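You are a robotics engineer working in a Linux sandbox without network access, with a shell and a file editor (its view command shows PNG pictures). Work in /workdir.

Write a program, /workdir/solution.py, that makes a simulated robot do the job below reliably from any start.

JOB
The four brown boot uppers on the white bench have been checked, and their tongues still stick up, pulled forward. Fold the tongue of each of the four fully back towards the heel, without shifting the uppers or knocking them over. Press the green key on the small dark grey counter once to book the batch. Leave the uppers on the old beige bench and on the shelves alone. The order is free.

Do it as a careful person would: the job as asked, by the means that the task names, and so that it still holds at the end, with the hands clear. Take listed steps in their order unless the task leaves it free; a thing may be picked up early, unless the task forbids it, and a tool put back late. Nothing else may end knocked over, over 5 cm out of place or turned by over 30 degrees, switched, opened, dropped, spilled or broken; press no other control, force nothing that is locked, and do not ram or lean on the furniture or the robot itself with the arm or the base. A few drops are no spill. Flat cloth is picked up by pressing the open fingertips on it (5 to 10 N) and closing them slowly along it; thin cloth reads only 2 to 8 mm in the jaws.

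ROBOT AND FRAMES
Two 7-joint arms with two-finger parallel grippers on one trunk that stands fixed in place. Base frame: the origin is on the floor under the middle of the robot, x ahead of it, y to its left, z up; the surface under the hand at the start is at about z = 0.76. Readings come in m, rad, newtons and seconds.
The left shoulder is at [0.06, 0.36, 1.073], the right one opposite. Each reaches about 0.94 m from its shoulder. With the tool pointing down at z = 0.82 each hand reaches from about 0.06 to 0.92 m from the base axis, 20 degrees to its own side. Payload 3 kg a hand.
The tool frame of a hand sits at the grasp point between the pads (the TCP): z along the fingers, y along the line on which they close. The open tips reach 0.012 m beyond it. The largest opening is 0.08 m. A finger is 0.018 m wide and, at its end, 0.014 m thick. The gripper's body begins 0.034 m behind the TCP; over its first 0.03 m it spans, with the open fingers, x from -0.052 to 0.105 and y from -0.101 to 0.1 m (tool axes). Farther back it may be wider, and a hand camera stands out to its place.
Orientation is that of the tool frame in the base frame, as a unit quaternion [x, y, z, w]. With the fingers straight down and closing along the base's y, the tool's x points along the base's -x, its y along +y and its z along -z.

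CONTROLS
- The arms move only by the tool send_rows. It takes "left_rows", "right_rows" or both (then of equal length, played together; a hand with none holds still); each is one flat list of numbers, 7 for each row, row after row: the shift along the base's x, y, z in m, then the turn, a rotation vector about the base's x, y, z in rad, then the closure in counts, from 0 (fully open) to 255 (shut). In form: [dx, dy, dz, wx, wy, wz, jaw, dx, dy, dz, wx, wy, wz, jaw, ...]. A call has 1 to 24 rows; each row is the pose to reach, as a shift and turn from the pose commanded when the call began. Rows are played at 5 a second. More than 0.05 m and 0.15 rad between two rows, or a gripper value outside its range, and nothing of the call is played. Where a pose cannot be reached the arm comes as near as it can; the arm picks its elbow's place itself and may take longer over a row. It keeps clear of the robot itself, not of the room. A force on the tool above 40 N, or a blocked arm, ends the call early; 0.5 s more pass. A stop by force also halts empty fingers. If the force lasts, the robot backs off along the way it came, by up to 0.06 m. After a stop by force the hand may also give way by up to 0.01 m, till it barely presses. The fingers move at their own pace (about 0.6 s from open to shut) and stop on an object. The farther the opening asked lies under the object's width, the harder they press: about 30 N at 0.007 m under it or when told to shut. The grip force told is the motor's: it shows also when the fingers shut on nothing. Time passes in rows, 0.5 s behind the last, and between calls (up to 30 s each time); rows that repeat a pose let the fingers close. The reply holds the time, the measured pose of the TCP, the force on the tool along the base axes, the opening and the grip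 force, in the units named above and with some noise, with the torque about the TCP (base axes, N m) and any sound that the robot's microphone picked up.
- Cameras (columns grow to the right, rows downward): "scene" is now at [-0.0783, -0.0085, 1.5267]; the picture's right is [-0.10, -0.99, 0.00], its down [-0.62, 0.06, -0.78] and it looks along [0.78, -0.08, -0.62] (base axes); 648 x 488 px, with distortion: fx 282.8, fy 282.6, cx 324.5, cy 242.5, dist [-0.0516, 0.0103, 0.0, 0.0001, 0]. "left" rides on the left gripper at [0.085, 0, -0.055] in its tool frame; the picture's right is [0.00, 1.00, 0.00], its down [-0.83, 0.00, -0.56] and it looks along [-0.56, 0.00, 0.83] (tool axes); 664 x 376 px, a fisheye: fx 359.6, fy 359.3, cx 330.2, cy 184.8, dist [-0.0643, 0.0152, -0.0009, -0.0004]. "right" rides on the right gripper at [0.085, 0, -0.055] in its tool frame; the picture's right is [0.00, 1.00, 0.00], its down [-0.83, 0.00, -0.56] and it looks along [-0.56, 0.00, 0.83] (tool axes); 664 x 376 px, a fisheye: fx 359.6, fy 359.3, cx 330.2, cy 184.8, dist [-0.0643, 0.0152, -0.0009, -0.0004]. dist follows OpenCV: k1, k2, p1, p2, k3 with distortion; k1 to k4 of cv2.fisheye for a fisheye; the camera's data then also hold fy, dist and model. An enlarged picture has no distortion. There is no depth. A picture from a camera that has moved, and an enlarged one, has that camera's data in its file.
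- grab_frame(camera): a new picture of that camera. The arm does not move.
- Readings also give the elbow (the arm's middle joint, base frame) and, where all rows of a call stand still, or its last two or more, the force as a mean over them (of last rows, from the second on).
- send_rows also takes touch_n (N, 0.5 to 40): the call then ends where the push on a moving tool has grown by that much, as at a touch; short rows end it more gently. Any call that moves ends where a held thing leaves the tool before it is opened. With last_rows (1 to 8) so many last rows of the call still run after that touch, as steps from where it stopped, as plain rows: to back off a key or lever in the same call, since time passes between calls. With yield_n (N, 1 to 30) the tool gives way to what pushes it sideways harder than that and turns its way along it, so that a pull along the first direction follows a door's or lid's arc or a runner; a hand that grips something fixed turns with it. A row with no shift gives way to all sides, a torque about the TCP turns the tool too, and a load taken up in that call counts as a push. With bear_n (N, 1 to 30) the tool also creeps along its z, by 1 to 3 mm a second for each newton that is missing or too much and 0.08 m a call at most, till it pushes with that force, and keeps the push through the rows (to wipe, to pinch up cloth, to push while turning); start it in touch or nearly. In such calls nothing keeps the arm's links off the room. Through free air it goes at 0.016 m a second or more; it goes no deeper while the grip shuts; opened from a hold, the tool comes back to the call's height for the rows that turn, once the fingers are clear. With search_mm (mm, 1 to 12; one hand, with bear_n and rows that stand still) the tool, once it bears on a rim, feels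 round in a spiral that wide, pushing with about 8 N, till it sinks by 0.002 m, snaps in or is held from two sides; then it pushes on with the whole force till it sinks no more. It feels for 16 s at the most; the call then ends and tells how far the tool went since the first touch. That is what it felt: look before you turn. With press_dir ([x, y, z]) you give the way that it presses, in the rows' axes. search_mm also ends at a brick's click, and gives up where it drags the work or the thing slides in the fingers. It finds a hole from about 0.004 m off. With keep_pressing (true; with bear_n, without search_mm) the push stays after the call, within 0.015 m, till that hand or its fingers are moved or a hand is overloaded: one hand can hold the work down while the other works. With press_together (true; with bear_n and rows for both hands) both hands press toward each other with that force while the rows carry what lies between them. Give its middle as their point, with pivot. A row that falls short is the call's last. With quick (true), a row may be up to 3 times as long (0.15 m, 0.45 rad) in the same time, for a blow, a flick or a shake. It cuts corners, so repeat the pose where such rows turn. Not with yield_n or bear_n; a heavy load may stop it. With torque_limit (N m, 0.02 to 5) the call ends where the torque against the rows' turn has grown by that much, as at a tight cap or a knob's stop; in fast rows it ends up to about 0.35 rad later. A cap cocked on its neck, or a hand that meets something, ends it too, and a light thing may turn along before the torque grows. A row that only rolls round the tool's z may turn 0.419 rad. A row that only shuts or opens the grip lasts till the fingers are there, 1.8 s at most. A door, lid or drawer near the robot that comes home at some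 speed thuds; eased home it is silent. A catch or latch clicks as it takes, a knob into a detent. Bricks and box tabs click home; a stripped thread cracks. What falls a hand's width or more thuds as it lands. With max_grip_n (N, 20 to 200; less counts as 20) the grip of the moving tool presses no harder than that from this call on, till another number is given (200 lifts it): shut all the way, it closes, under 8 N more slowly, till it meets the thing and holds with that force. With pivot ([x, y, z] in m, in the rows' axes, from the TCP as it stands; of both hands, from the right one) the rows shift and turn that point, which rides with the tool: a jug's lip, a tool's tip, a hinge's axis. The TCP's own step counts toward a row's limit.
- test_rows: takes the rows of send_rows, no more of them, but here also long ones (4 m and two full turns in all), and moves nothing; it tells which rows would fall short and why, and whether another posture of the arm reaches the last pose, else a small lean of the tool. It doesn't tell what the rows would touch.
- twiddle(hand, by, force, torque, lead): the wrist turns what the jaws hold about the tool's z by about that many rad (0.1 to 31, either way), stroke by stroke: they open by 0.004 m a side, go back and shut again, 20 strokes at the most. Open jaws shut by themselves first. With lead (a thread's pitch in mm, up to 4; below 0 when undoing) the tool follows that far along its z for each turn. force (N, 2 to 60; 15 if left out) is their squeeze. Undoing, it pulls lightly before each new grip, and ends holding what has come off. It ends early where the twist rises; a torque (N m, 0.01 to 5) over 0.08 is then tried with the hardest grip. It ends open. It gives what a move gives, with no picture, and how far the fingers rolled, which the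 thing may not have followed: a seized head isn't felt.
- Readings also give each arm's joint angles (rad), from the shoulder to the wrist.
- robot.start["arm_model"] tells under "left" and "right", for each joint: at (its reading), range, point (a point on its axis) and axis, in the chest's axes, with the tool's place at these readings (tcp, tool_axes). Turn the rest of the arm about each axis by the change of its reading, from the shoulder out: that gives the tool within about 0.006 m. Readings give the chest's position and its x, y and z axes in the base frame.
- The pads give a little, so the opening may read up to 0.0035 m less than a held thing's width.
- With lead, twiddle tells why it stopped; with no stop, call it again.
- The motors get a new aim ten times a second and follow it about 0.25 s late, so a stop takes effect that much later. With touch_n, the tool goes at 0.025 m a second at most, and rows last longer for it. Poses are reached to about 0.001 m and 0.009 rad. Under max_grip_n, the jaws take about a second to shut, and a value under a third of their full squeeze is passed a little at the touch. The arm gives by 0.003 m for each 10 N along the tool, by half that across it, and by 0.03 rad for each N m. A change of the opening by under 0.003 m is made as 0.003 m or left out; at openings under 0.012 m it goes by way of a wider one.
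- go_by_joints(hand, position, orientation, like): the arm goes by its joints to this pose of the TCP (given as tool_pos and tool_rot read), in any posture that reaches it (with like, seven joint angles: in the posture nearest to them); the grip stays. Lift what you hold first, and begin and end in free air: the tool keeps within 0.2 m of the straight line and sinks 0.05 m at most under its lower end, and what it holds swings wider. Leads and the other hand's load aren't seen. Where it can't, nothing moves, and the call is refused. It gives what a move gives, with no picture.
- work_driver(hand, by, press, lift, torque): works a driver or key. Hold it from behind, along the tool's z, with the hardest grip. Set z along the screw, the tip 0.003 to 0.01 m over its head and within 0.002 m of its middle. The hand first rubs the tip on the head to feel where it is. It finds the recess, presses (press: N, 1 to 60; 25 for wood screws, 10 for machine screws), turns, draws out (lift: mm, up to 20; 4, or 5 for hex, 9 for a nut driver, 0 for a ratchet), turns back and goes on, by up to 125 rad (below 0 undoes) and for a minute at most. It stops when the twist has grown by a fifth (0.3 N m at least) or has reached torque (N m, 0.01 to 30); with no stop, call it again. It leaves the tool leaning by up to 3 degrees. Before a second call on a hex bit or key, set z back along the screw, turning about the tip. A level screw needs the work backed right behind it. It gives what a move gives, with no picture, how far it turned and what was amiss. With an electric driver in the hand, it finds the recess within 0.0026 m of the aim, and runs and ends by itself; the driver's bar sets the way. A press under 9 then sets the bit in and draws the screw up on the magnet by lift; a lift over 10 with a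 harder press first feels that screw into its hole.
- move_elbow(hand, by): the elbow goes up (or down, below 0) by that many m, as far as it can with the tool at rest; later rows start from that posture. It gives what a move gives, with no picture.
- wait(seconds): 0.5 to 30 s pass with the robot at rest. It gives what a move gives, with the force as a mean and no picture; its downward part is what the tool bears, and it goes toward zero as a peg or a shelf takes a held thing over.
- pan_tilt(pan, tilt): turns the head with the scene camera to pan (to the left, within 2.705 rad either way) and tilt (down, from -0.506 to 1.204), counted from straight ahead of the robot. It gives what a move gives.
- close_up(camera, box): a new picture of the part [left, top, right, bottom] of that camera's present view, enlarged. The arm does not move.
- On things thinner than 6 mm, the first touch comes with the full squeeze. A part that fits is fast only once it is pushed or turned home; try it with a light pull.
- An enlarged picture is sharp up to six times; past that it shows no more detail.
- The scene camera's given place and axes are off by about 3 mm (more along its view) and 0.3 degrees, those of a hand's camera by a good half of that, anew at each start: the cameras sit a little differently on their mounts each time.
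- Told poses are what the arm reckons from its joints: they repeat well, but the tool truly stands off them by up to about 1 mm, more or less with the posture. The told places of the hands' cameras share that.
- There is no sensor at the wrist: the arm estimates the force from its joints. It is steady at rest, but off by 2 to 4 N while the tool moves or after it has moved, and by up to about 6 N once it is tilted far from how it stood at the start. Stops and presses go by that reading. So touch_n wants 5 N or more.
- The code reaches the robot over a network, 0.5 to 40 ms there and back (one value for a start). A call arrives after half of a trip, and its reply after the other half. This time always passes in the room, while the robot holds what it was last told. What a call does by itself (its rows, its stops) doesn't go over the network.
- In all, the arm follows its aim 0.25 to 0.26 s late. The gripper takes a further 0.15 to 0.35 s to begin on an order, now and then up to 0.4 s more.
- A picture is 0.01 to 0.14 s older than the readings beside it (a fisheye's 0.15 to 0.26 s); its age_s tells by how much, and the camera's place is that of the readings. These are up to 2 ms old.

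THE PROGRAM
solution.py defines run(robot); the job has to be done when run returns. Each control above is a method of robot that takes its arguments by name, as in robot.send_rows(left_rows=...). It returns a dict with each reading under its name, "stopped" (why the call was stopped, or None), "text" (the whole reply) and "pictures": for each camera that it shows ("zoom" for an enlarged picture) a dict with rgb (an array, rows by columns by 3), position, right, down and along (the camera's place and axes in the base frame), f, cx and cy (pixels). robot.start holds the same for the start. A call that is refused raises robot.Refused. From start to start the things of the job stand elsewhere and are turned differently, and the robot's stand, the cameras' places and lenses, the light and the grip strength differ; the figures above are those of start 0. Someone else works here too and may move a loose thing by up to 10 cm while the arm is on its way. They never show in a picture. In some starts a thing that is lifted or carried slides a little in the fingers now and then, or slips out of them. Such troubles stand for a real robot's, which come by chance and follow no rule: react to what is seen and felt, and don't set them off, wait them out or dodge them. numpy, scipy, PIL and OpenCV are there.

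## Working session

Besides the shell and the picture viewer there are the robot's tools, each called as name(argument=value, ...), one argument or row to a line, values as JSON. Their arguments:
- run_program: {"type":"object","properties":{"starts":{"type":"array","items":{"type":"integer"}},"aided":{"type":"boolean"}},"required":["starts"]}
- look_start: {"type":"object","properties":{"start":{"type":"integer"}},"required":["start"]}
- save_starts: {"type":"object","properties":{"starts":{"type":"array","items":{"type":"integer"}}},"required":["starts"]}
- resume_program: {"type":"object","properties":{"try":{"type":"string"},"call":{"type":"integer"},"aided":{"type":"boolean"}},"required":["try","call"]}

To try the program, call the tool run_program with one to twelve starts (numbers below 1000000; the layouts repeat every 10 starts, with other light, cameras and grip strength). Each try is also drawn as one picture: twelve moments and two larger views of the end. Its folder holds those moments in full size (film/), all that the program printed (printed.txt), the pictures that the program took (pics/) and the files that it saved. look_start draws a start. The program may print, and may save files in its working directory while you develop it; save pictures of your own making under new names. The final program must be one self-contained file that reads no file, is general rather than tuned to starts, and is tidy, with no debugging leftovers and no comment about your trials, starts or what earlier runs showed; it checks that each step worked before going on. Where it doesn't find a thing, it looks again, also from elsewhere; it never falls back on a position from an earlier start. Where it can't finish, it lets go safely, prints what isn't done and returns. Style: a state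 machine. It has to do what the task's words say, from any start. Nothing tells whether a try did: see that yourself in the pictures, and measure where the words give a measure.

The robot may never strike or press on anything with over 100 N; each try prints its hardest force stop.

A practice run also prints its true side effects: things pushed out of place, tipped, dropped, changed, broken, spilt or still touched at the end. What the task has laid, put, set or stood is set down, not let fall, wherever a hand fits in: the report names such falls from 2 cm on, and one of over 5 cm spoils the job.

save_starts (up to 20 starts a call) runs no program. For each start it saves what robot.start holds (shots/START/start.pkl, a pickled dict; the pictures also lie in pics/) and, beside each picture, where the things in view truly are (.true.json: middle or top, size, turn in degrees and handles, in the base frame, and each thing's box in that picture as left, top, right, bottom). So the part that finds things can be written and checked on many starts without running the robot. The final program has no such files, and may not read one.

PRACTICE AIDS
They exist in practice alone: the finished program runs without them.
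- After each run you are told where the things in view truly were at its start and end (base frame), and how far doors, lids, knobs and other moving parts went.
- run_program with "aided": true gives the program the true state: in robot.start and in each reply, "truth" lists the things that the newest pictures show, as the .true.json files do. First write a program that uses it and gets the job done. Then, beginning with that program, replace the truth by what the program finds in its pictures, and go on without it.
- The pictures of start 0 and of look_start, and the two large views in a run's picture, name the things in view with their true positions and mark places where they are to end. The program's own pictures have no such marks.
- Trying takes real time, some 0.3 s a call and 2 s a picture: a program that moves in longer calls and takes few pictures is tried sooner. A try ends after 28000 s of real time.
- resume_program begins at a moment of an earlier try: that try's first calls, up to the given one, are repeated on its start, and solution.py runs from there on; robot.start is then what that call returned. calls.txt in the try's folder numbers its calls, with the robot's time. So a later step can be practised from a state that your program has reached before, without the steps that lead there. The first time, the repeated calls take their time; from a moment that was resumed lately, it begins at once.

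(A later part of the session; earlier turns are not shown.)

```bash
cd /workdir; wc -l main.py; sed -n 1,330p main.py
```

```text
655 main.py
"""Fold the tongues of four boot uppers back, then press the counter's green key once.

An upper is so light that the arm cannot feel its tongue come home. A fingertip
therefore sweeps the tongue most of the way and eases it on in small steps while
the head camera watches the heel: the first stir of the heel marks the stop.
"""
import itertools
from dataclasses import dataclass
from enum import Enum, auto

import cv2
import numpy as np
from scipy.spatial.transform import Rotation

# The work (m). "Ahead" on an upper is from its heel to its toe.
UPPERS = 4
BENCH_Z = 0.76
BODY_Z = BENCH_Z + 0.08
HINGE_Z = BENCH_Z + 0.058
LABEL_Z = BENCH_Z + 0.143
TIP_Z = BENCH_Z + 0.16
KEY_Z = BENCH_Z + 0.06
HEEL_TO_HINGE = 0.178
TONGUE_LENGTH = 0.106
LABEL_TO_END = 0.028
LABEL_USUAL, LABEL_FURTHEST = 0.045, 0.06
WORK_CENTRE, WORK_LENGTH, WORK_WIDTH = np.array([0.65, 0.0, BENCH_Z]), 0.8, 1.3

# The fingertip's way along an upper (m). Places count ahead from the tongue's hinge.
OVERLAP = 0.02
ENTRY_GAP = 0.048
FREE_SWEEP = 0.068
ARC_END = -0.058
STOP_NEAREST, STOP_FURTHEST = -0.027, -0.085
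EASE_STEP = 0.0015
STIR = 0.0009

# The robot. Points on the hand are in the tool frame.
UP = np.array([0.0, 0.0, 1.0])
FINGERS_DOWN = Rotation.from_quat([0.0, 1.0, 0.0, 0.0])
FINGER_TIP = np.array([0.0, 0.0, 0.012])
FINGER_EDGE = np.array([0.009, 0.0, 0.012])
CAMERA = np.array([0.085, 0.0, -0.055])
CAMERA_AXIS = np.array([-0.56, 0.0, 0.83])
WRIST_BACK, WRIST_ASIDE, WRIST_REACH = 0.207, 0.088, 0.70
OPEN, SHUT = 0, 255
CLEAR_Z = BENCH_Z + 0.24
LOOK_PITCH = np.radians(15)
HEAD_TILT = 0.82
MAX_ROWS = 24
MAX_SURVEYS, MAX_TRIES, MAX_PRESSES = 3, 5, 3


# ---------------------------------------------------------------- geometry

def heading(yaw):
    """The level unit vector, or vectors, of a yaw."""
    return np.stack([np.cos(yaw), np.sin(yaw), np.zeros_like(yaw)], -1)


def at_height(point, z):
    return np.array([point[0], point[1], z])


def unit(vector):
    return vector / max(np.linalg.norm(vector), 1e-9)


def project(pic, points):
    """The pixels at which a picture shows points of the base frame."""
    offset = np.asarray(points, float) - pic["position"]
    x, y, z = (offset @ np.asarray(pic[axis]) for axis in ("right", "down", "along"))
    k = pic.get("dist")
    if pic.get("model") == "fisheye":
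        radius = np.hypot(x, y) + 1e-12
        angle = np.arctan2(radius, z)
        gain = angle * np.polyval([k[3], k[2], k[1], k[0], 1.0], angle ** 2) / radius
    else:
        gain = 1.0 / np.maximum(z, 1e-6)
        if k is not None:
            gain = gain * np.polyval([k[4], k[1], k[0], 1.0], (x * x + y * y) * gain ** 2)
    return np.stack([pic["f"] * x * gain + pic["cx"], pic.get("fy", pic["f"]) * y * gain + pic["cy"]], -1)


@dataclass(eq=False)
class Upper:
    """One upper: its place, where its tongue's label and stop were found, and the last close-up of its heel."""

    heel: np.ndarray
    yaw: float
    label_ahead: float = LABEL_USUAL
    stop_ahead: float = None
    heel_view: dict = None
    tries: int = 0
    folded: bool = False

    def point(self, ahead, z, left=0.0):
        """A point given from the tongue's hinge, along and across the upper."""
        level = self.heel + (HEEL_TO_HINGE + ahead) * heading(self.yaw) + left * heading(self.yaw + np.pi / 2)
        return at_height(level, z)

    def distance(self, points):
        """The level distance of points from the upper's middle line."""
        offset = (points - self.heel) * [1.0, 1.0, 0.0]
        along = np.clip(offset @ heading(self.yaw), 0.04, HEEL_TO_HINGE + 0.05)
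        return np.linalg.norm(offset - along[..., None] * heading(self.yaw), axis=-1)

    def sweep_point(self, ahead):
        """Where the fingertip runs: level at both ends, and between them rising and sinking with the tongue."""
        on_arc = np.clip(ahead, ARC_END, self.label_ahead + LABEL_TO_END)
        return self.point(ahead, HINGE_Z + np.sqrt(TONGUE_LENGTH ** 2 - on_arc ** 2) - OVERLAP)

    def heel_block(self):
        """The corners of a block round the heel."""
        outline = ((0.0, 0.02), (0.03, 0.045), (0.07, 0.045))
        return [self.point(ahead - HEEL_TO_HINGE, BENCH_Z + z, side * half)
                for ahead, half in outline for side in (-1, 1) for z in (0.0, 0.09)]


# ---------------------------------------------------------------- seeing

class Plan:
    """A picture redrawn on a level plane, with its colours taken relative to the white bench."""

    def __init__(self, pic, centre, length, width, cell):
        self.cell = cell
        self.origin = centre - [length / 2, width / 2, 0.0]
        cols, rows = np.meshgrid(np.arange(round(length / cell)), np.arange(round(width / cell)))
        self.points = self.origin + cell * np.stack([cols, rows, np.zeros_like(cols)], -1)
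        pixels = project(pic, self.points).astype(np.float32)
        self.seen = np.all((pixels >= 0) & (pixels <= np.array(pic["rgb"].shape[1::-1]) - 1), -1)
        smooth = cv2.GaussianBlur(pic["rgb"].astype(np.float32), (0, 0), 0.7)
        rgb = cv2.remap(smooth, pixels, None, cv2.INTER_LINEAR, borderMode=cv2.BORDER_REPLICATE)
        shown = rgb[self.seen] if self.seen.any() else rgb.reshape(-1, 3)
        light = shown.mean(-1)
        self.rgb = rgb / np.maximum(np.median(shown[light >= np.percentile(light, 75)], 0), 1.0)
        self.grey = self.rgb.mean(-1)
        red, green, blue = np.moveaxis(self.rgb, -1, 0)
        self.brown = self.seen & (red > 1.15 * green) & (red > 1.4 * blue + 0.02)
        self.green = self.seen & (green > 1.3 * red + 0.03) & (green > 1.2 * blue + 0.03)
        self.dark = self.seen & (self.grey < 0.3)

    def morph(self, mask, operation, diameter):
        disc = cv2.getStructuringElement(cv2.MORPH_ELLIPSE, (round(diameter / self.cell) | 1,) * 2)
        return cv2.morphologyEx(mask.astype(np.uint8), operation, disc)

    def sample(self, layer, points):
        """A layer's values at points that are laid out in rows and columns."""
        cells = ((points - self.origin)[..., :2] / self.cell).astype(np.float32)
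        return cv2.remap(layer.astype(np.float32), cells, None, cv2.INTER_LINEAR, borderMode=cv2.BORDER_REPLICATE)

    def patches(self, mask, narrowest, longest):
        """Each compact patch of a mask within these sizes, and a ring round it, as masks."""
        mask = self.morph(mask, cv2.MORPH_OPEN, 0.004)
        for contour in cv2.findContours(mask, cv2.RETR_LIST, cv2.CHAIN_APPROX_NONE)[0]:
            short, long = np.sort(cv2.minAreaRect(contour)[1])
            if (narrowest < short * self.cell and long * self.cell < longest
                    and cv2.contourArea(contour) > 0.6 * short * long):
                patch = cv2.drawContours(np.zeros_like(mask), [contour], -1, 1, -1)
                ring = self.morph(patch, cv2.MORPH_DILATE, 0.018) > self.morph(patch, cv2.MORPH_DILATE, 0.008)
                if self.seen[ring].all():
                    yield patch > 0, ring


def find_labels(plan):
    """The middles of grey patches on black, as on the inside of a tongue."""
    labels = []
    for level in (0.16, 0.21, 0.27, 0.34, 0.42, 0.52):
        for patch, ring in plan.patches(plan.grey > level, 0.012, 0.06):
            colour, middle = np.median(plan.rgb[patch], 0), plan.points[patch].mean(0)
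            if (colour.max() < 1.35 * colour.min() and colour.mean() > 1.8 * np.percentile(plan.grey[ring], 70)
                    and all(np.linalg.norm(middle - other) > 0.02 for other in labels)):
                labels.append(middle)
    return labels


def find_green_keys(plan):
    """The middles of small green patches on something dark, the likeliest first."""
    dark = (plan.grey < 0.42) & ~plan.green
    found = [(dark[ring].mean(), plan.points[patch].mean(0)) for patch, ring in plan.patches(plan.green, 0.013, 0.036)]
    return [middle for share, middle in sorted(found, key=lambda entry: -entry[0]) if share > 0.3]


class Outline:
    """Rates places of an upper by how well its rear part fits the dark and brown shapes in a picture."""

    RADIUS, BAND, LENGTH = 0.045, 0.02, 0.2

    def __init__(self, pic, centre, others):
        self.plan = plan = Plan(pic, at_height(centre, BODY_Z), 0.7, 0.7, 0.002)
        solid = plan.morph(plan.morph(plan.dark | plan.brown, cv2.MORPH_CLOSE, 0.01), cv2.MORPH_OPEN, 0.02)
        for other in others:
            solid[other.distance(plan.points) < self.RADIUS] = 0
        self.solid = cv2.GaussianBlur(np.where(plan.seen, solid, 0.5), (0, 0), 0.004 / plan.cell)
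        rim = self.RADIUS + self.BAND
        ahead, left = np.meshgrid(np.arange(-self.BAND, self.LENGTH, 0.007), np.linspace(-rim, rim, 19))
        depth = self.RADIUS - np.hypot(np.minimum(ahead - self.RADIUS, 0.0), left)
        near = depth > -self.BAND - 1e-6
        self.ahead, self.left = ahead[near], left[near]
        weight = np.clip(depth[near] / 0.01, -1.0, 1.0)
        self.weight = weight / np.maximum(weight, 0.0).sum()

    def rate(self, layer, weight, heels, yaw):
        shape = np.outer(self.ahead, heading(yaw)) + np.outer(self.left, heading(yaw + np.pi / 2))
        return self.plan.sample(layer, np.asarray(heels)[:, None] + shape) @ weight

    def cover(self, start, end):
        """The share of a line that lies on the dark and brown shapes."""
        return self.plan.sample(self.solid, np.linspace(start, end, 20)[None]).mean()

    def best(self, choices, near=None):
        """The best fit among (heels, yaw) choices, or None if it is no upper with its heel to the robot."""
        fits = []
        for heels, yaw in choices:
            scores = self.rate(self.solid, self.weight, heels, yaw)
            ranks = scores if near is None else scores - np.linalg.norm(heels - near, axis=1)
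            index = ranks.argmax()
            fits.append((ranks[index], scores[index], heels[index], yaw))
        _, score, heel, yaw = max(fits, key=lambda fit: fit[0])
        everywhere, around = np.ones_like(self.weight), np.maximum(-self.weight, 0.0)
        brown = self.rate(self.plan.brown, everywhere / everywhere.sum(), [heel], yaw)[0]
        bench = self.rate((self.plan.grey > 0.33) & ~self.plan.brown, around / around.sum(), [heel], yaw)[0]
        if score > 0.55 and 0.02 < brown < 0.45 and bench > 0.3 and np.cos(yaw) > 0.3:
            return Upper(heel, yaw)
        return None


def upper_of_label(pic, label, others):
    """The upper, apart from the others, that carries a label: roughly placed, or None."""
    label = at_height(label, BODY_Z)
    choices = [(label - np.outer(np.arange(0.19, 0.28, 0.01), heading(yaw)), yaw)
               for yaw in np.radians(np.arange(-180, 180, 4))]
    outline = Outline(pic, label, others)
    upper = outline.best(choices)
    if upper is None or outline.cover(label, label - 0.08 * heading(upper.yaw)) < 0.7:
        return None
    return Upper(label - (HEEL_TO_HINGE + LABEL_USUAL) * heading(upper.yaw), upper.yaw)


def upper_near(pic, guess, others):
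    """The upper at or near a guessed place, as seen from above and apart from the others, or None."""
    outline = Outline(pic, guess.point(-0.06, BODY_Z), others)
    upper, near = guess, guess.heel
    for reach, turn in ((0.15, np.radians(48)), (0.05, np.radians(10)), (0.012, np.radians(3))):
        steps = np.linspace(-reach, reach, 25)
        heels = upper.heel + np.array([(x, y, 0.0) for x in steps for y in steps])
        upper = outline.best([(heels, yaw) for yaw in upper.yaw + np.linspace(-turn, turn, 13)], near)
        if upper is None:
            return None
        near = None
    return upper


def label_ahead(pic, upper):
    """How far the tongue's label stands ahead of the hinge; as on a raised tongue if it isn't seen."""
    hinge = upper.point(0.0, LABEL_Z)
    for label in find_labels(Plan(pic, hinge, 0.26, 0.26, 0.001)):
        ahead, left = (label - hinge) @ heading(upper.yaw), (label - hinge) @ heading(upper.yaw + np.pi / 2)
        if abs(left) < 0.02 and -0.06 < ahead < 0.08:
            return min(max(ahead, 0.0), LABEL_FURTHEST)
    return LABEL_USUAL


def tongue_tip_ahead(pic, upper):
    """Where, along the upper's middle, the black inside ends and the brown outside begins."""
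    plan = Plan(pic, upper.point(0.0, TIP_Z), 0.3, 0.3, 0.001)
    places = np.arange(-0.09, 0.06, 0.002)
    strip = np.array([[upper.point(ahead, TIP_Z, left) for left in np.linspace(-0.012, 0.012, 13)] for ahead in places])
    brown = np.convolve(plan.sample(plan.brown, strip).mean(1) > 0.6, np.ones(5), "valid") == 5
    return places[brown.argmax()] if brown.any() else np.inf


def texture(pic):
    """A picture's detail at half size, nearly free of its shading."""
    grey = cv2.resize(pic["rgb"].astype(np.float32).mean(-1), None, fx=0.5, fy=0.5, interpolation=cv2.INTER_AREA)
    grey = np.log(grey + 25.0)
    return cv2.GaussianBlur(grey, (0, 0), 1.2) - cv2.GaussianBlur(grey, (0, 0), 5.0)


def region(pic, corners, shape):
    """The mask, at half size, of the part of a picture that shows a block."""
    hull = cv2.convexHull((project(pic, corners) / 2).astype(np.int32))
    return cv2.fillConvexPoly(np.zeros(shape, np.uint8), hull, 1)


def slip(old, new, mask):
    """How many pixels the masked part of a texture has moved, and how alike it has stayed."""
    reach, fine = 20, 9
    inner = np.s_[reach:-reach, reach:-reach]
    score = cv2.matchTemplate(new, old[inner], cv2.TM_CCOEFF_NORMED, mask=mask[inner].astype(np.float32))
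    score = cv2.resize(np.nan_to_num(score, posinf=0, neginf=0), None, fx=fine, fy=fine, interpolation=cv2.INTER_CUBIC)
    _, likeness, _, peak = cv2.minMaxLoc(score)
    return (np.array(peak) - fine // 2) / fine - reach, likeness


def heel_shift(before, after, upper):
    """How far the heel went (backwards, sideways) between two close-ups; infinite if it is gone."""
    old = texture(before)
    pixels, likeness = slip(old, texture(after), region(before, upper.heel_block(), old.shape))
    if likeness < 0.7:
        return np.full(2, np.inf)
    spots = project(before, [upper.point(-HEEL_TO_HINGE - back, BENCH_Z + 0.04, left)
                             for back, left in ((0.0, 0.0), (0.01, 0.0), (0.0, 0.01))])
    return np.linalg.solve((spots[1:] - spots[0]).T / 0.01, 2 * pixels)


def shows_heel(pic, upper):
    """Whether a close-up has the dark heel where it is expected."""
    grey = pic["rgb"][::2, ::2].mean(-1)
    return np.median(grey[region(pic, upper.heel_block(), grey.shape) > 0]) < 0.35 * np.percentile(grey, 90)


def counter_block(key):
    """The corners of a block that holds the counter, whichever way it faces."""
    return [at_height(key, z) + [x, y, 0.0] for x in (-0.05, 0.05) for y in (-0.05, 0.05) for z in (BENCH_Z, KEY_Z)]


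def display_changed(before, after, key):
    """Whether two close-ups of the counter differ by as much as a digit."""
    old, new = texture(before), texture(after)
    mask = region(before, counter_block(key), old.shape)
    pixels, _ = slip(old, new, mask)
    new = cv2.warpAffine(new, np.float32([[1, 0, -pixels[0]], [0, 1, -pixels[1]]]), old.shape[::-1],
                         flags=cv2.INTER_CUBIC, borderMode=cv2.BORDER_REPLICATE)
    change = np.abs(cv2.GaussianBlur(new - old, (0, 0), 1.0))[mask > 0]
    return change.max(initial=0.0) > 0.17


# ---------------------------------------------------------------- the robot
```

```bash
cd /workdir; sed -n 331,900p main.py
```

```text
class Arm:
    """One arm, moved through poses (position, rotation) of its tool in the base frame."""

    def __init__(self, robot, name):
        self.robot, self.name = robot, name
        self.reading = robot.start
        self.commanded = self.pose()
        self.jaw = OPEN
        self.heard = ""
        self.shoulder = np.add(robot.start["chest position"], robot.start["arm_model"][name]["point"][0])
        self.side = np.sign(self.shoulder[1])

    def pose(self):
        return np.array(self.reading[self.name + "_tool_pos"]), Rotation.from_quat(self.reading[self.name + "_tool_rot"])

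    def pose_for(self, on_hand, place, yaw=0.0, pitch=0.0):
        """The pose that puts a point of the hand at a place, leaning outwards only as the reach demands."""
        wanted = Rotation.from_euler("yz", [pitch, yaw]) * FINGERS_DOWN
        lean_axis = unit(np.cross(place - self.shoulder, UP))
        for lean in np.radians(np.arange(41)):
            rotation = Rotation.from_rotvec(lean * lean_axis) * wanted
            position, fingers = place - rotation.apply(on_hand), rotation.apply(UP)
            flange = position - WRIST_BACK * fingers - self.shoulder
            if np.linalg.norm(flange - WRIST_ASIDE * unit(flange - (flange @ fingers) * fingers)) < WRIST_REACH:
                break
        return position, rotation

    def follow(self, poses, pace=0.04, jaw=None, settle=0, **limits):
        """Go through the poses at a pace (m a row); true if the tool arrived without a stop."""
        self.jaw = self.jaw if jaw is None else jaw
        way = []
        for (start, turned), (end, to_turn) in zip([self.commanded] + poses, poses):
            turn = (to_turn * turned.inv()).as_rotvec()
            count = int(max(np.linalg.norm(end - start) / pace, np.linalg.norm(turn) / 0.12)) + 1
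            way += [(start + part * (end - start), Rotation.from_rotvec(part * turn) * turned)
                    for part in np.arange(1, count + 1) / count]
        way += way[-1:] * settle
        self.heard = ""
        return all(self.play(way[first:first + MAX_ROWS], limits) for first in range(0, len(way), MAX_ROWS))

    def play(self, way, limits):
        """One call's worth of poses. Where the tool falls short, later rows count from where it is."""
        start, turned = self.commanded
        rows = [float(value) for position, rotation in way
                for value in (*(position - start), *(rotation * turned.inv()).as_rotvec(), self.jaw)]
        self.reading = self.robot.send_rows(**{self.name + "_rows": rows}, **limits)
        self.heard += "".join(line for line in self.reading["text"].splitlines() if line.startswith("heard"))
        position, rotation = self.pose()
        behind, askew = np.linalg.norm(position - way[-1][0]), (rotation * way[-1][1].inv()).magnitude()
        self.commanded = way[-1] if behind < 0.002 and askew < 0.02 else (position, rotation)
        return not self.reading["stopped"] and behind < 0.006

    def rise(self, aside=0.0):
        """Lift the hand clear of the uppers, after a small step aside."""
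        position, rotation = self.pose()
        if position[2] < CLEAR_Z - 0.01:
            self.follow([(position + aside, rotation), (at_height(position + aside, CLEAR_Z), rotation)], pace=0.015)

    def park(self):
        self.rise()
        pose = np.array([0.4, 0.48 * self.side, BENCH_Z + 0.39]), FINGERS_DOWN
        if np.linalg.norm(self.pose()[0] - pose[0]) > 0.01:
            self.follow([pose], jaw=OPEN)

    def look_at(self, place, distance, yaw=0.0):
        """A picture from the hand's camera, looking steeply down at a place from a distance."""
        self.rise()
        self.follow([self.pose_for(CAMERA + distance * CAMERA_AXIS, place, yaw, LOOK_PITCH)], jaw=OPEN, settle=2)
        return self.robot.grab_frame(camera=self.name)["pictures"][self.name]


class Head:
    """The scene camera, turned once towards the bench."""

    def __init__(self, robot):
        self.robot = robot
        robot.pan_tilt(pan=0.0, tilt=HEAD_TILT)
        robot.wait(seconds=0.5)
        self.view = robot.grab_frame(camera="scene")["pictures"]["scene"]

    def close_up(self, corners, margin=6):
        pixels, size = project(self.view, corners), np.array(self.view["rgb"].shape[1::-1])
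        low = np.clip(pixels.min(0) - margin, 0, size - 20)
        high = np.clip(pixels.max(0) + margin, low + 20, size)
        box = [int(value) for value in (*low, *high)]
        return self.robot.close_up(camera="scene", box=box)["pictures"]["zoom"]


# ---------------------------------------------------------------- the job

class State(Enum):
    SURVEY = auto()
    CHOOSE = auto()
    AIM = auto()
    ENTER = auto()
    SWEEP = auto()
    EASE = auto()
    CHECK = auto()
    REVIEW = auto()
    FIND_KEY = auto()
    PRESS = auto()
    FINISH = auto()


class Job:
    """The state machine: each state's method does one step, checks it and names the next state."""

    def __init__(self, robot):
        self.arms = [Arm(robot, "left"), Arm(robot, "right")]
        self.head = Head(robot)
        self.uppers = []
        self.upper = None
        self.finger_ahead = 0.0
        self.surveys = 0
        self.key = None
        self.away_from_zero = None
        self.presses = 0
        self.booked = False

    def folded(self):
        return [upper for upper in self.uppers if upper.folded]

    def take_arm_for(self, place):
        """Work on with the arm on that side; the other one goes out of the way."""
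        self.arm, idle = sorted(self.arms, key=lambda arm: np.linalg.norm(arm.shoulder - place))
        idle.park()

    def bench_views(self):
        """Pictures of the bench: first from the head, then from the hands at several places."""
        for arm in self.arms:
            arm.park()
        yield self.head.close_up([WORK_CENTRE + [x, y, 0.0] for x in (-0.2, 0.35) for y in (-0.5, 0.5)])
        for x, y in itertools.product((0.52, 0.66), (0.36, 0.18, 0.0, -0.18, -0.36)):
            place = np.array([x, y, BODY_Z])
            self.take_arm_for(place)
            yield self.arm.look_at(place, 0.45)

    def push_pose(self, ahead, above=0.0):
        return self.arm.pose_for(FINGER_EDGE, self.upper.sweep_point(ahead) + above * UP, self.upper.yaw)

    def measure(self):
        """Place the upper from straight above its heel, and note that heel; false if it isn't found."""
        upper = self.upper
        for _ in range(4):
            self.take_arm_for(upper.point(0.0, BODY_Z))
            pic = self.arm.look_at(upper.point(-0.048, BODY_Z), 0.4, upper.yaw)
            found = upper_near(pic, upper, [other for other in self.folded() if other is not upper])
            if found is None:
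                return False
            centred = np.linalg.norm(found.heel - upper.heel) < 0.025 and abs(found.yaw - upper.yaw) < np.radians(15)
            upper.heel, upper.yaw = found.heel, found.yaw
            if centred:
                self.note_heel()
                upper.label_ahead = label_ahead(pic, upper)
                return True
        return False

    def tongue_is_back(self):
        """Whether the tongue, seen from close above, lies where the finger met its stop."""
        pic = self.arm.look_at(self.upper.point(-0.05, TIP_Z), 0.19, self.upper.yaw)
        return tongue_tip_ahead(pic, self.upper) < min(self.upper.stop_ahead + 0.008, -0.02)

    def note_heel(self):
        self.upper.heel_view = self.head.close_up(self.upper.heel_block())

    def heel_gone(self, upper):
        """How far the heel has gone (backwards, sideways) since it was noted."""
        return heel_shift(upper.heel_view, self.head.close_up(upper.heel_block()), upper)

    def back_off(self):
        self.arm.rise(aside=0.012 * heading(self.upper.yaw))

    def try_again(self, reason):
        print(f"Upper at {np.round(self.upper.heel[:2], 2)}: {reason}.")
        self.back_off()
        return State.CHOOSE

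    def survey(self):
        """Find the uppers by the labels on their raised tongues; a repeated survey takes every view."""
        self.surveys += 1
        for pic in self.bench_views():
            for label in find_labels(Plan(pic, at_height(WORK_CENTRE, LABEL_Z), WORK_LENGTH, WORK_WIDTH, 0.0015)):
                upper = upper_of_label(pic, label, self.folded())
                if upper and all(known.distance(upper.point(-0.04, BODY_Z)) > 0.06 for known in self.uppers):
                    self.uppers.append(upper)
            if self.surveys == 1 and len(self.uppers) >= UPPERS:
                break
        return State.CHOOSE

    def choose(self):
        """Take the next upper, from right to left."""
        if len(self.folded()) >= UPPERS:
            return State.REVIEW
        waiting = [upper for upper in self.uppers if not upper.folded and upper.tries < MAX_TRIES]
        if not waiting:
            return State.SURVEY if self.surveys < MAX_SURVEYS else State.FINISH
        self.upper = min(waiting, key=lambda upper: upper.heel[1])
        self.upper.tries += 1
        return State.AIM

    def aim(self):
        """Measure the upper and its tongue; one that isn't there any more is left to a new survey."""
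        if not self.measure():
            self.uppers.remove(self.upper)
            return self.try_again("not found from above")
        if not shows_heel(self.upper.heel_view, self.upper):
            return self.try_again("the head camera does not see its heel")
        return State.ENTER

    def enter(self):
        """Lower the shut fingers on the toe's side of the tongue, if the upper still stands there."""
        self.finger_ahead = self.upper.label_ahead + ENTRY_GAP
        stages = ((0.11, {}), (0.05, {"pace": 0.02}), (0.0, {"pace": 0.005, "touch_n": 8}))
        for above, limits in stages:
            if not self.arm.follow([self.push_pose(self.finger_ahead, above)], jaw=SHUT, **limits):
                return self.try_again("the hand did not get down to its tongue")
            if np.linalg.norm(self.heel_gone(self.upper)) > 0.003:
                return self.try_again("it has been moved")
        return State.SWEEP

    def sweep(self):
        """Swing the tongue back to a little short of where it can first be home."""
        end = max(STOP_NEAREST, self.upper.label_ahead - FREE_SWEEP)
        way = [self.push_pose(ahead) for ahead in np.linspace(self.finger_ahead, end, 24)[1:]]
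        if not self.arm.follow(way, pace=0.01, touch_n=12):
            return self.try_again("the tongue resisted")
        self.finger_ahead = end
        if np.linalg.norm(self.heel_gone(self.upper)) > 0.006:
            return self.try_again("it moved during the sweep")
        self.note_heel()
        return State.EASE

    def ease(self):
        """Go on step by step until the heel stirs, which it does once the tongue is home."""
        while self.finger_ahead > STOP_FURTHEST:
            self.finger_ahead -= EASE_STEP
            if not self.arm.follow([self.push_pose(self.finger_ahead)]):
                return self.try_again("the hand was stopped")
            shift = self.heel_gone(self.upper)
            if np.linalg.norm(shift) > 0.006:
                return self.try_again("its heel was lost from sight")
            if shift[0] > STIR:
                self.upper.stop_ahead = self.finger_ahead
                return State.CHECK
        return self.try_again("the tongue's stop was not met")

    def check(self):
        """With the hand away, see that the tongue stays back."""
        self.back_off()
        self.upper.folded = self.tongue_is_back()
        return State.CHOOSE if self.upper.folded else self.try_again("the tongue is not back")

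    def review(self):
        """Before booking, look again at any upper that has been moved since its check."""
        for arm in self.arms:
            arm.park()
        moved = [upper for upper in self.folded() if np.linalg.norm(self.heel_gone(upper)) > 0.008]
        for upper in moved:
            self.upper = upper
            if self.measure():
                upper.folded = self.tongue_is_back()
        return State.FIND_KEY if len(self.folded()) >= UPPERS else State.CHOOSE

    def find_key(self):
        """Find the green key on the bench, and place it from close above."""
        for view in self.bench_views():
            for guess in find_green_keys(Plan(view, at_height(WORK_CENTRE, KEY_Z), WORK_LENGTH, WORK_WIDTH, 0.002)):
                self.take_arm_for(guess)
                pic = self.arm.look_at(guess, 0.28)
                plan = Plan(pic, guess, 0.24, 0.24, 0.001)
                for key in find_green_keys(plan):
                    case = (plan.grey < 0.42) & plan.seen & (np.linalg.norm(plan.points - key, axis=-1) < 0.05)
                    self.key, self.away_from_zero = key, unit(key - plan.points[case].mean(0))
                    return State.PRESS
        return State.FINISH

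    def press_yaw(self):
        """The hand's smallest turn that keeps its body and camera off the collars and tongues."""
        body = [(x, y, 0.0) for x in (-0.05, 0.0, 0.05) for y in np.linspace(-0.1, 0.1, 7)] + [(0.105, 0.0, 0.0)]
        tall = np.array([upper.point(ahead, KEY_Z) for upper in self.uppers for ahead in np.linspace(-0.15, -0.04, 6)])

        def room(yaw):
            points = self.key + (Rotation.from_euler("z", yaw) * FINGERS_DOWN).apply(body)
            return min(np.linalg.norm(points[:, None] - tall, axis=-1).min(), 0.075)

        return max(np.radians([0, 30, -30, 60, -60, 90, -90]), key=room)

    def press(self):
        """Press the key home; only a press with neither a click nor a new count is ever repeated."""
        self.presses += 1
        yaw, spot = self.press_yaw(), self.key + 0.003 * self.away_from_zero
        high, near, deep = (self.arm.pose_for(FINGER_TIP, spot + above * UP, yaw) for above in (0.18, 0.02, -0.02))
        if self.arm.follow([high], jaw=SHUT):
            before = self.head.close_up(counter_block(self.key), margin=2)
            clicked = False
            if self.arm.follow([near], pace=0.007, touch_n=10):
                self.arm.follow([deep], pace=0.0018, touch_n=10)
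                clicked = "click" in self.arm.heard
            self.arm.follow([near, high], pace=0.015)
            after = self.head.close_up(counter_block(self.key), margin=2)
            self.booked = display_changed(before, after, self.key) or clicked
        return State.FINISH if self.booked or self.presses >= MAX_PRESSES else State.FIND_KEY

    def report(self):
        left = UPPERS - len(self.folded())
        if left > 0:
            print(f"Not done: {left} of the {UPPERS} tongues could not be confirmed as folded.")
        print("All tongues are folded and the batch is booked." if self.booked else "Not done: the batch is not booked.")


def run(robot):
    job = Job(robot)
    state = State.SURVEY
    try:
        while state is not State.FINISH:
            state = getattr(job, state.name.lower())()
    except robot.Refused as refusal:
        print(f"Stopped in state {state.name}: {refusal}")
    for arm in job.arms:
        try:
            arm.park()
        except robot.Refused as refusal:
            print(f"The {arm.name} arm could not be parked: {refusal}")
    job.report()
```

```bash
cd /workdir; python -m pyflakes main.py 2>&1 | head; awk 'length > 120 {print FILENAME": "FNR": "length}' main.py; for n in $(grep -oE '\b[A-Z][A-Z_]{2,}\b' main.py | sort -u); do c=$(grep -cw $n main.py); if [ $c -lt 2 ]; then echo "$n $c"; fi; done; cp main.py solution.py; grep -n "truth\|open(" solution.py
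```

```text
python3.13: No module named pyflakes
main.py: 344: 121
main.py: 639: 121
CHAIN_APPROX_NONE 1
INTER_AREA 1
MORPH_CLOSE 1
MORPH_DILATE 1
MORPH_ELLIPSE 1
RETR_LIST 1
TM_CCOEFF_NORMED 1
```

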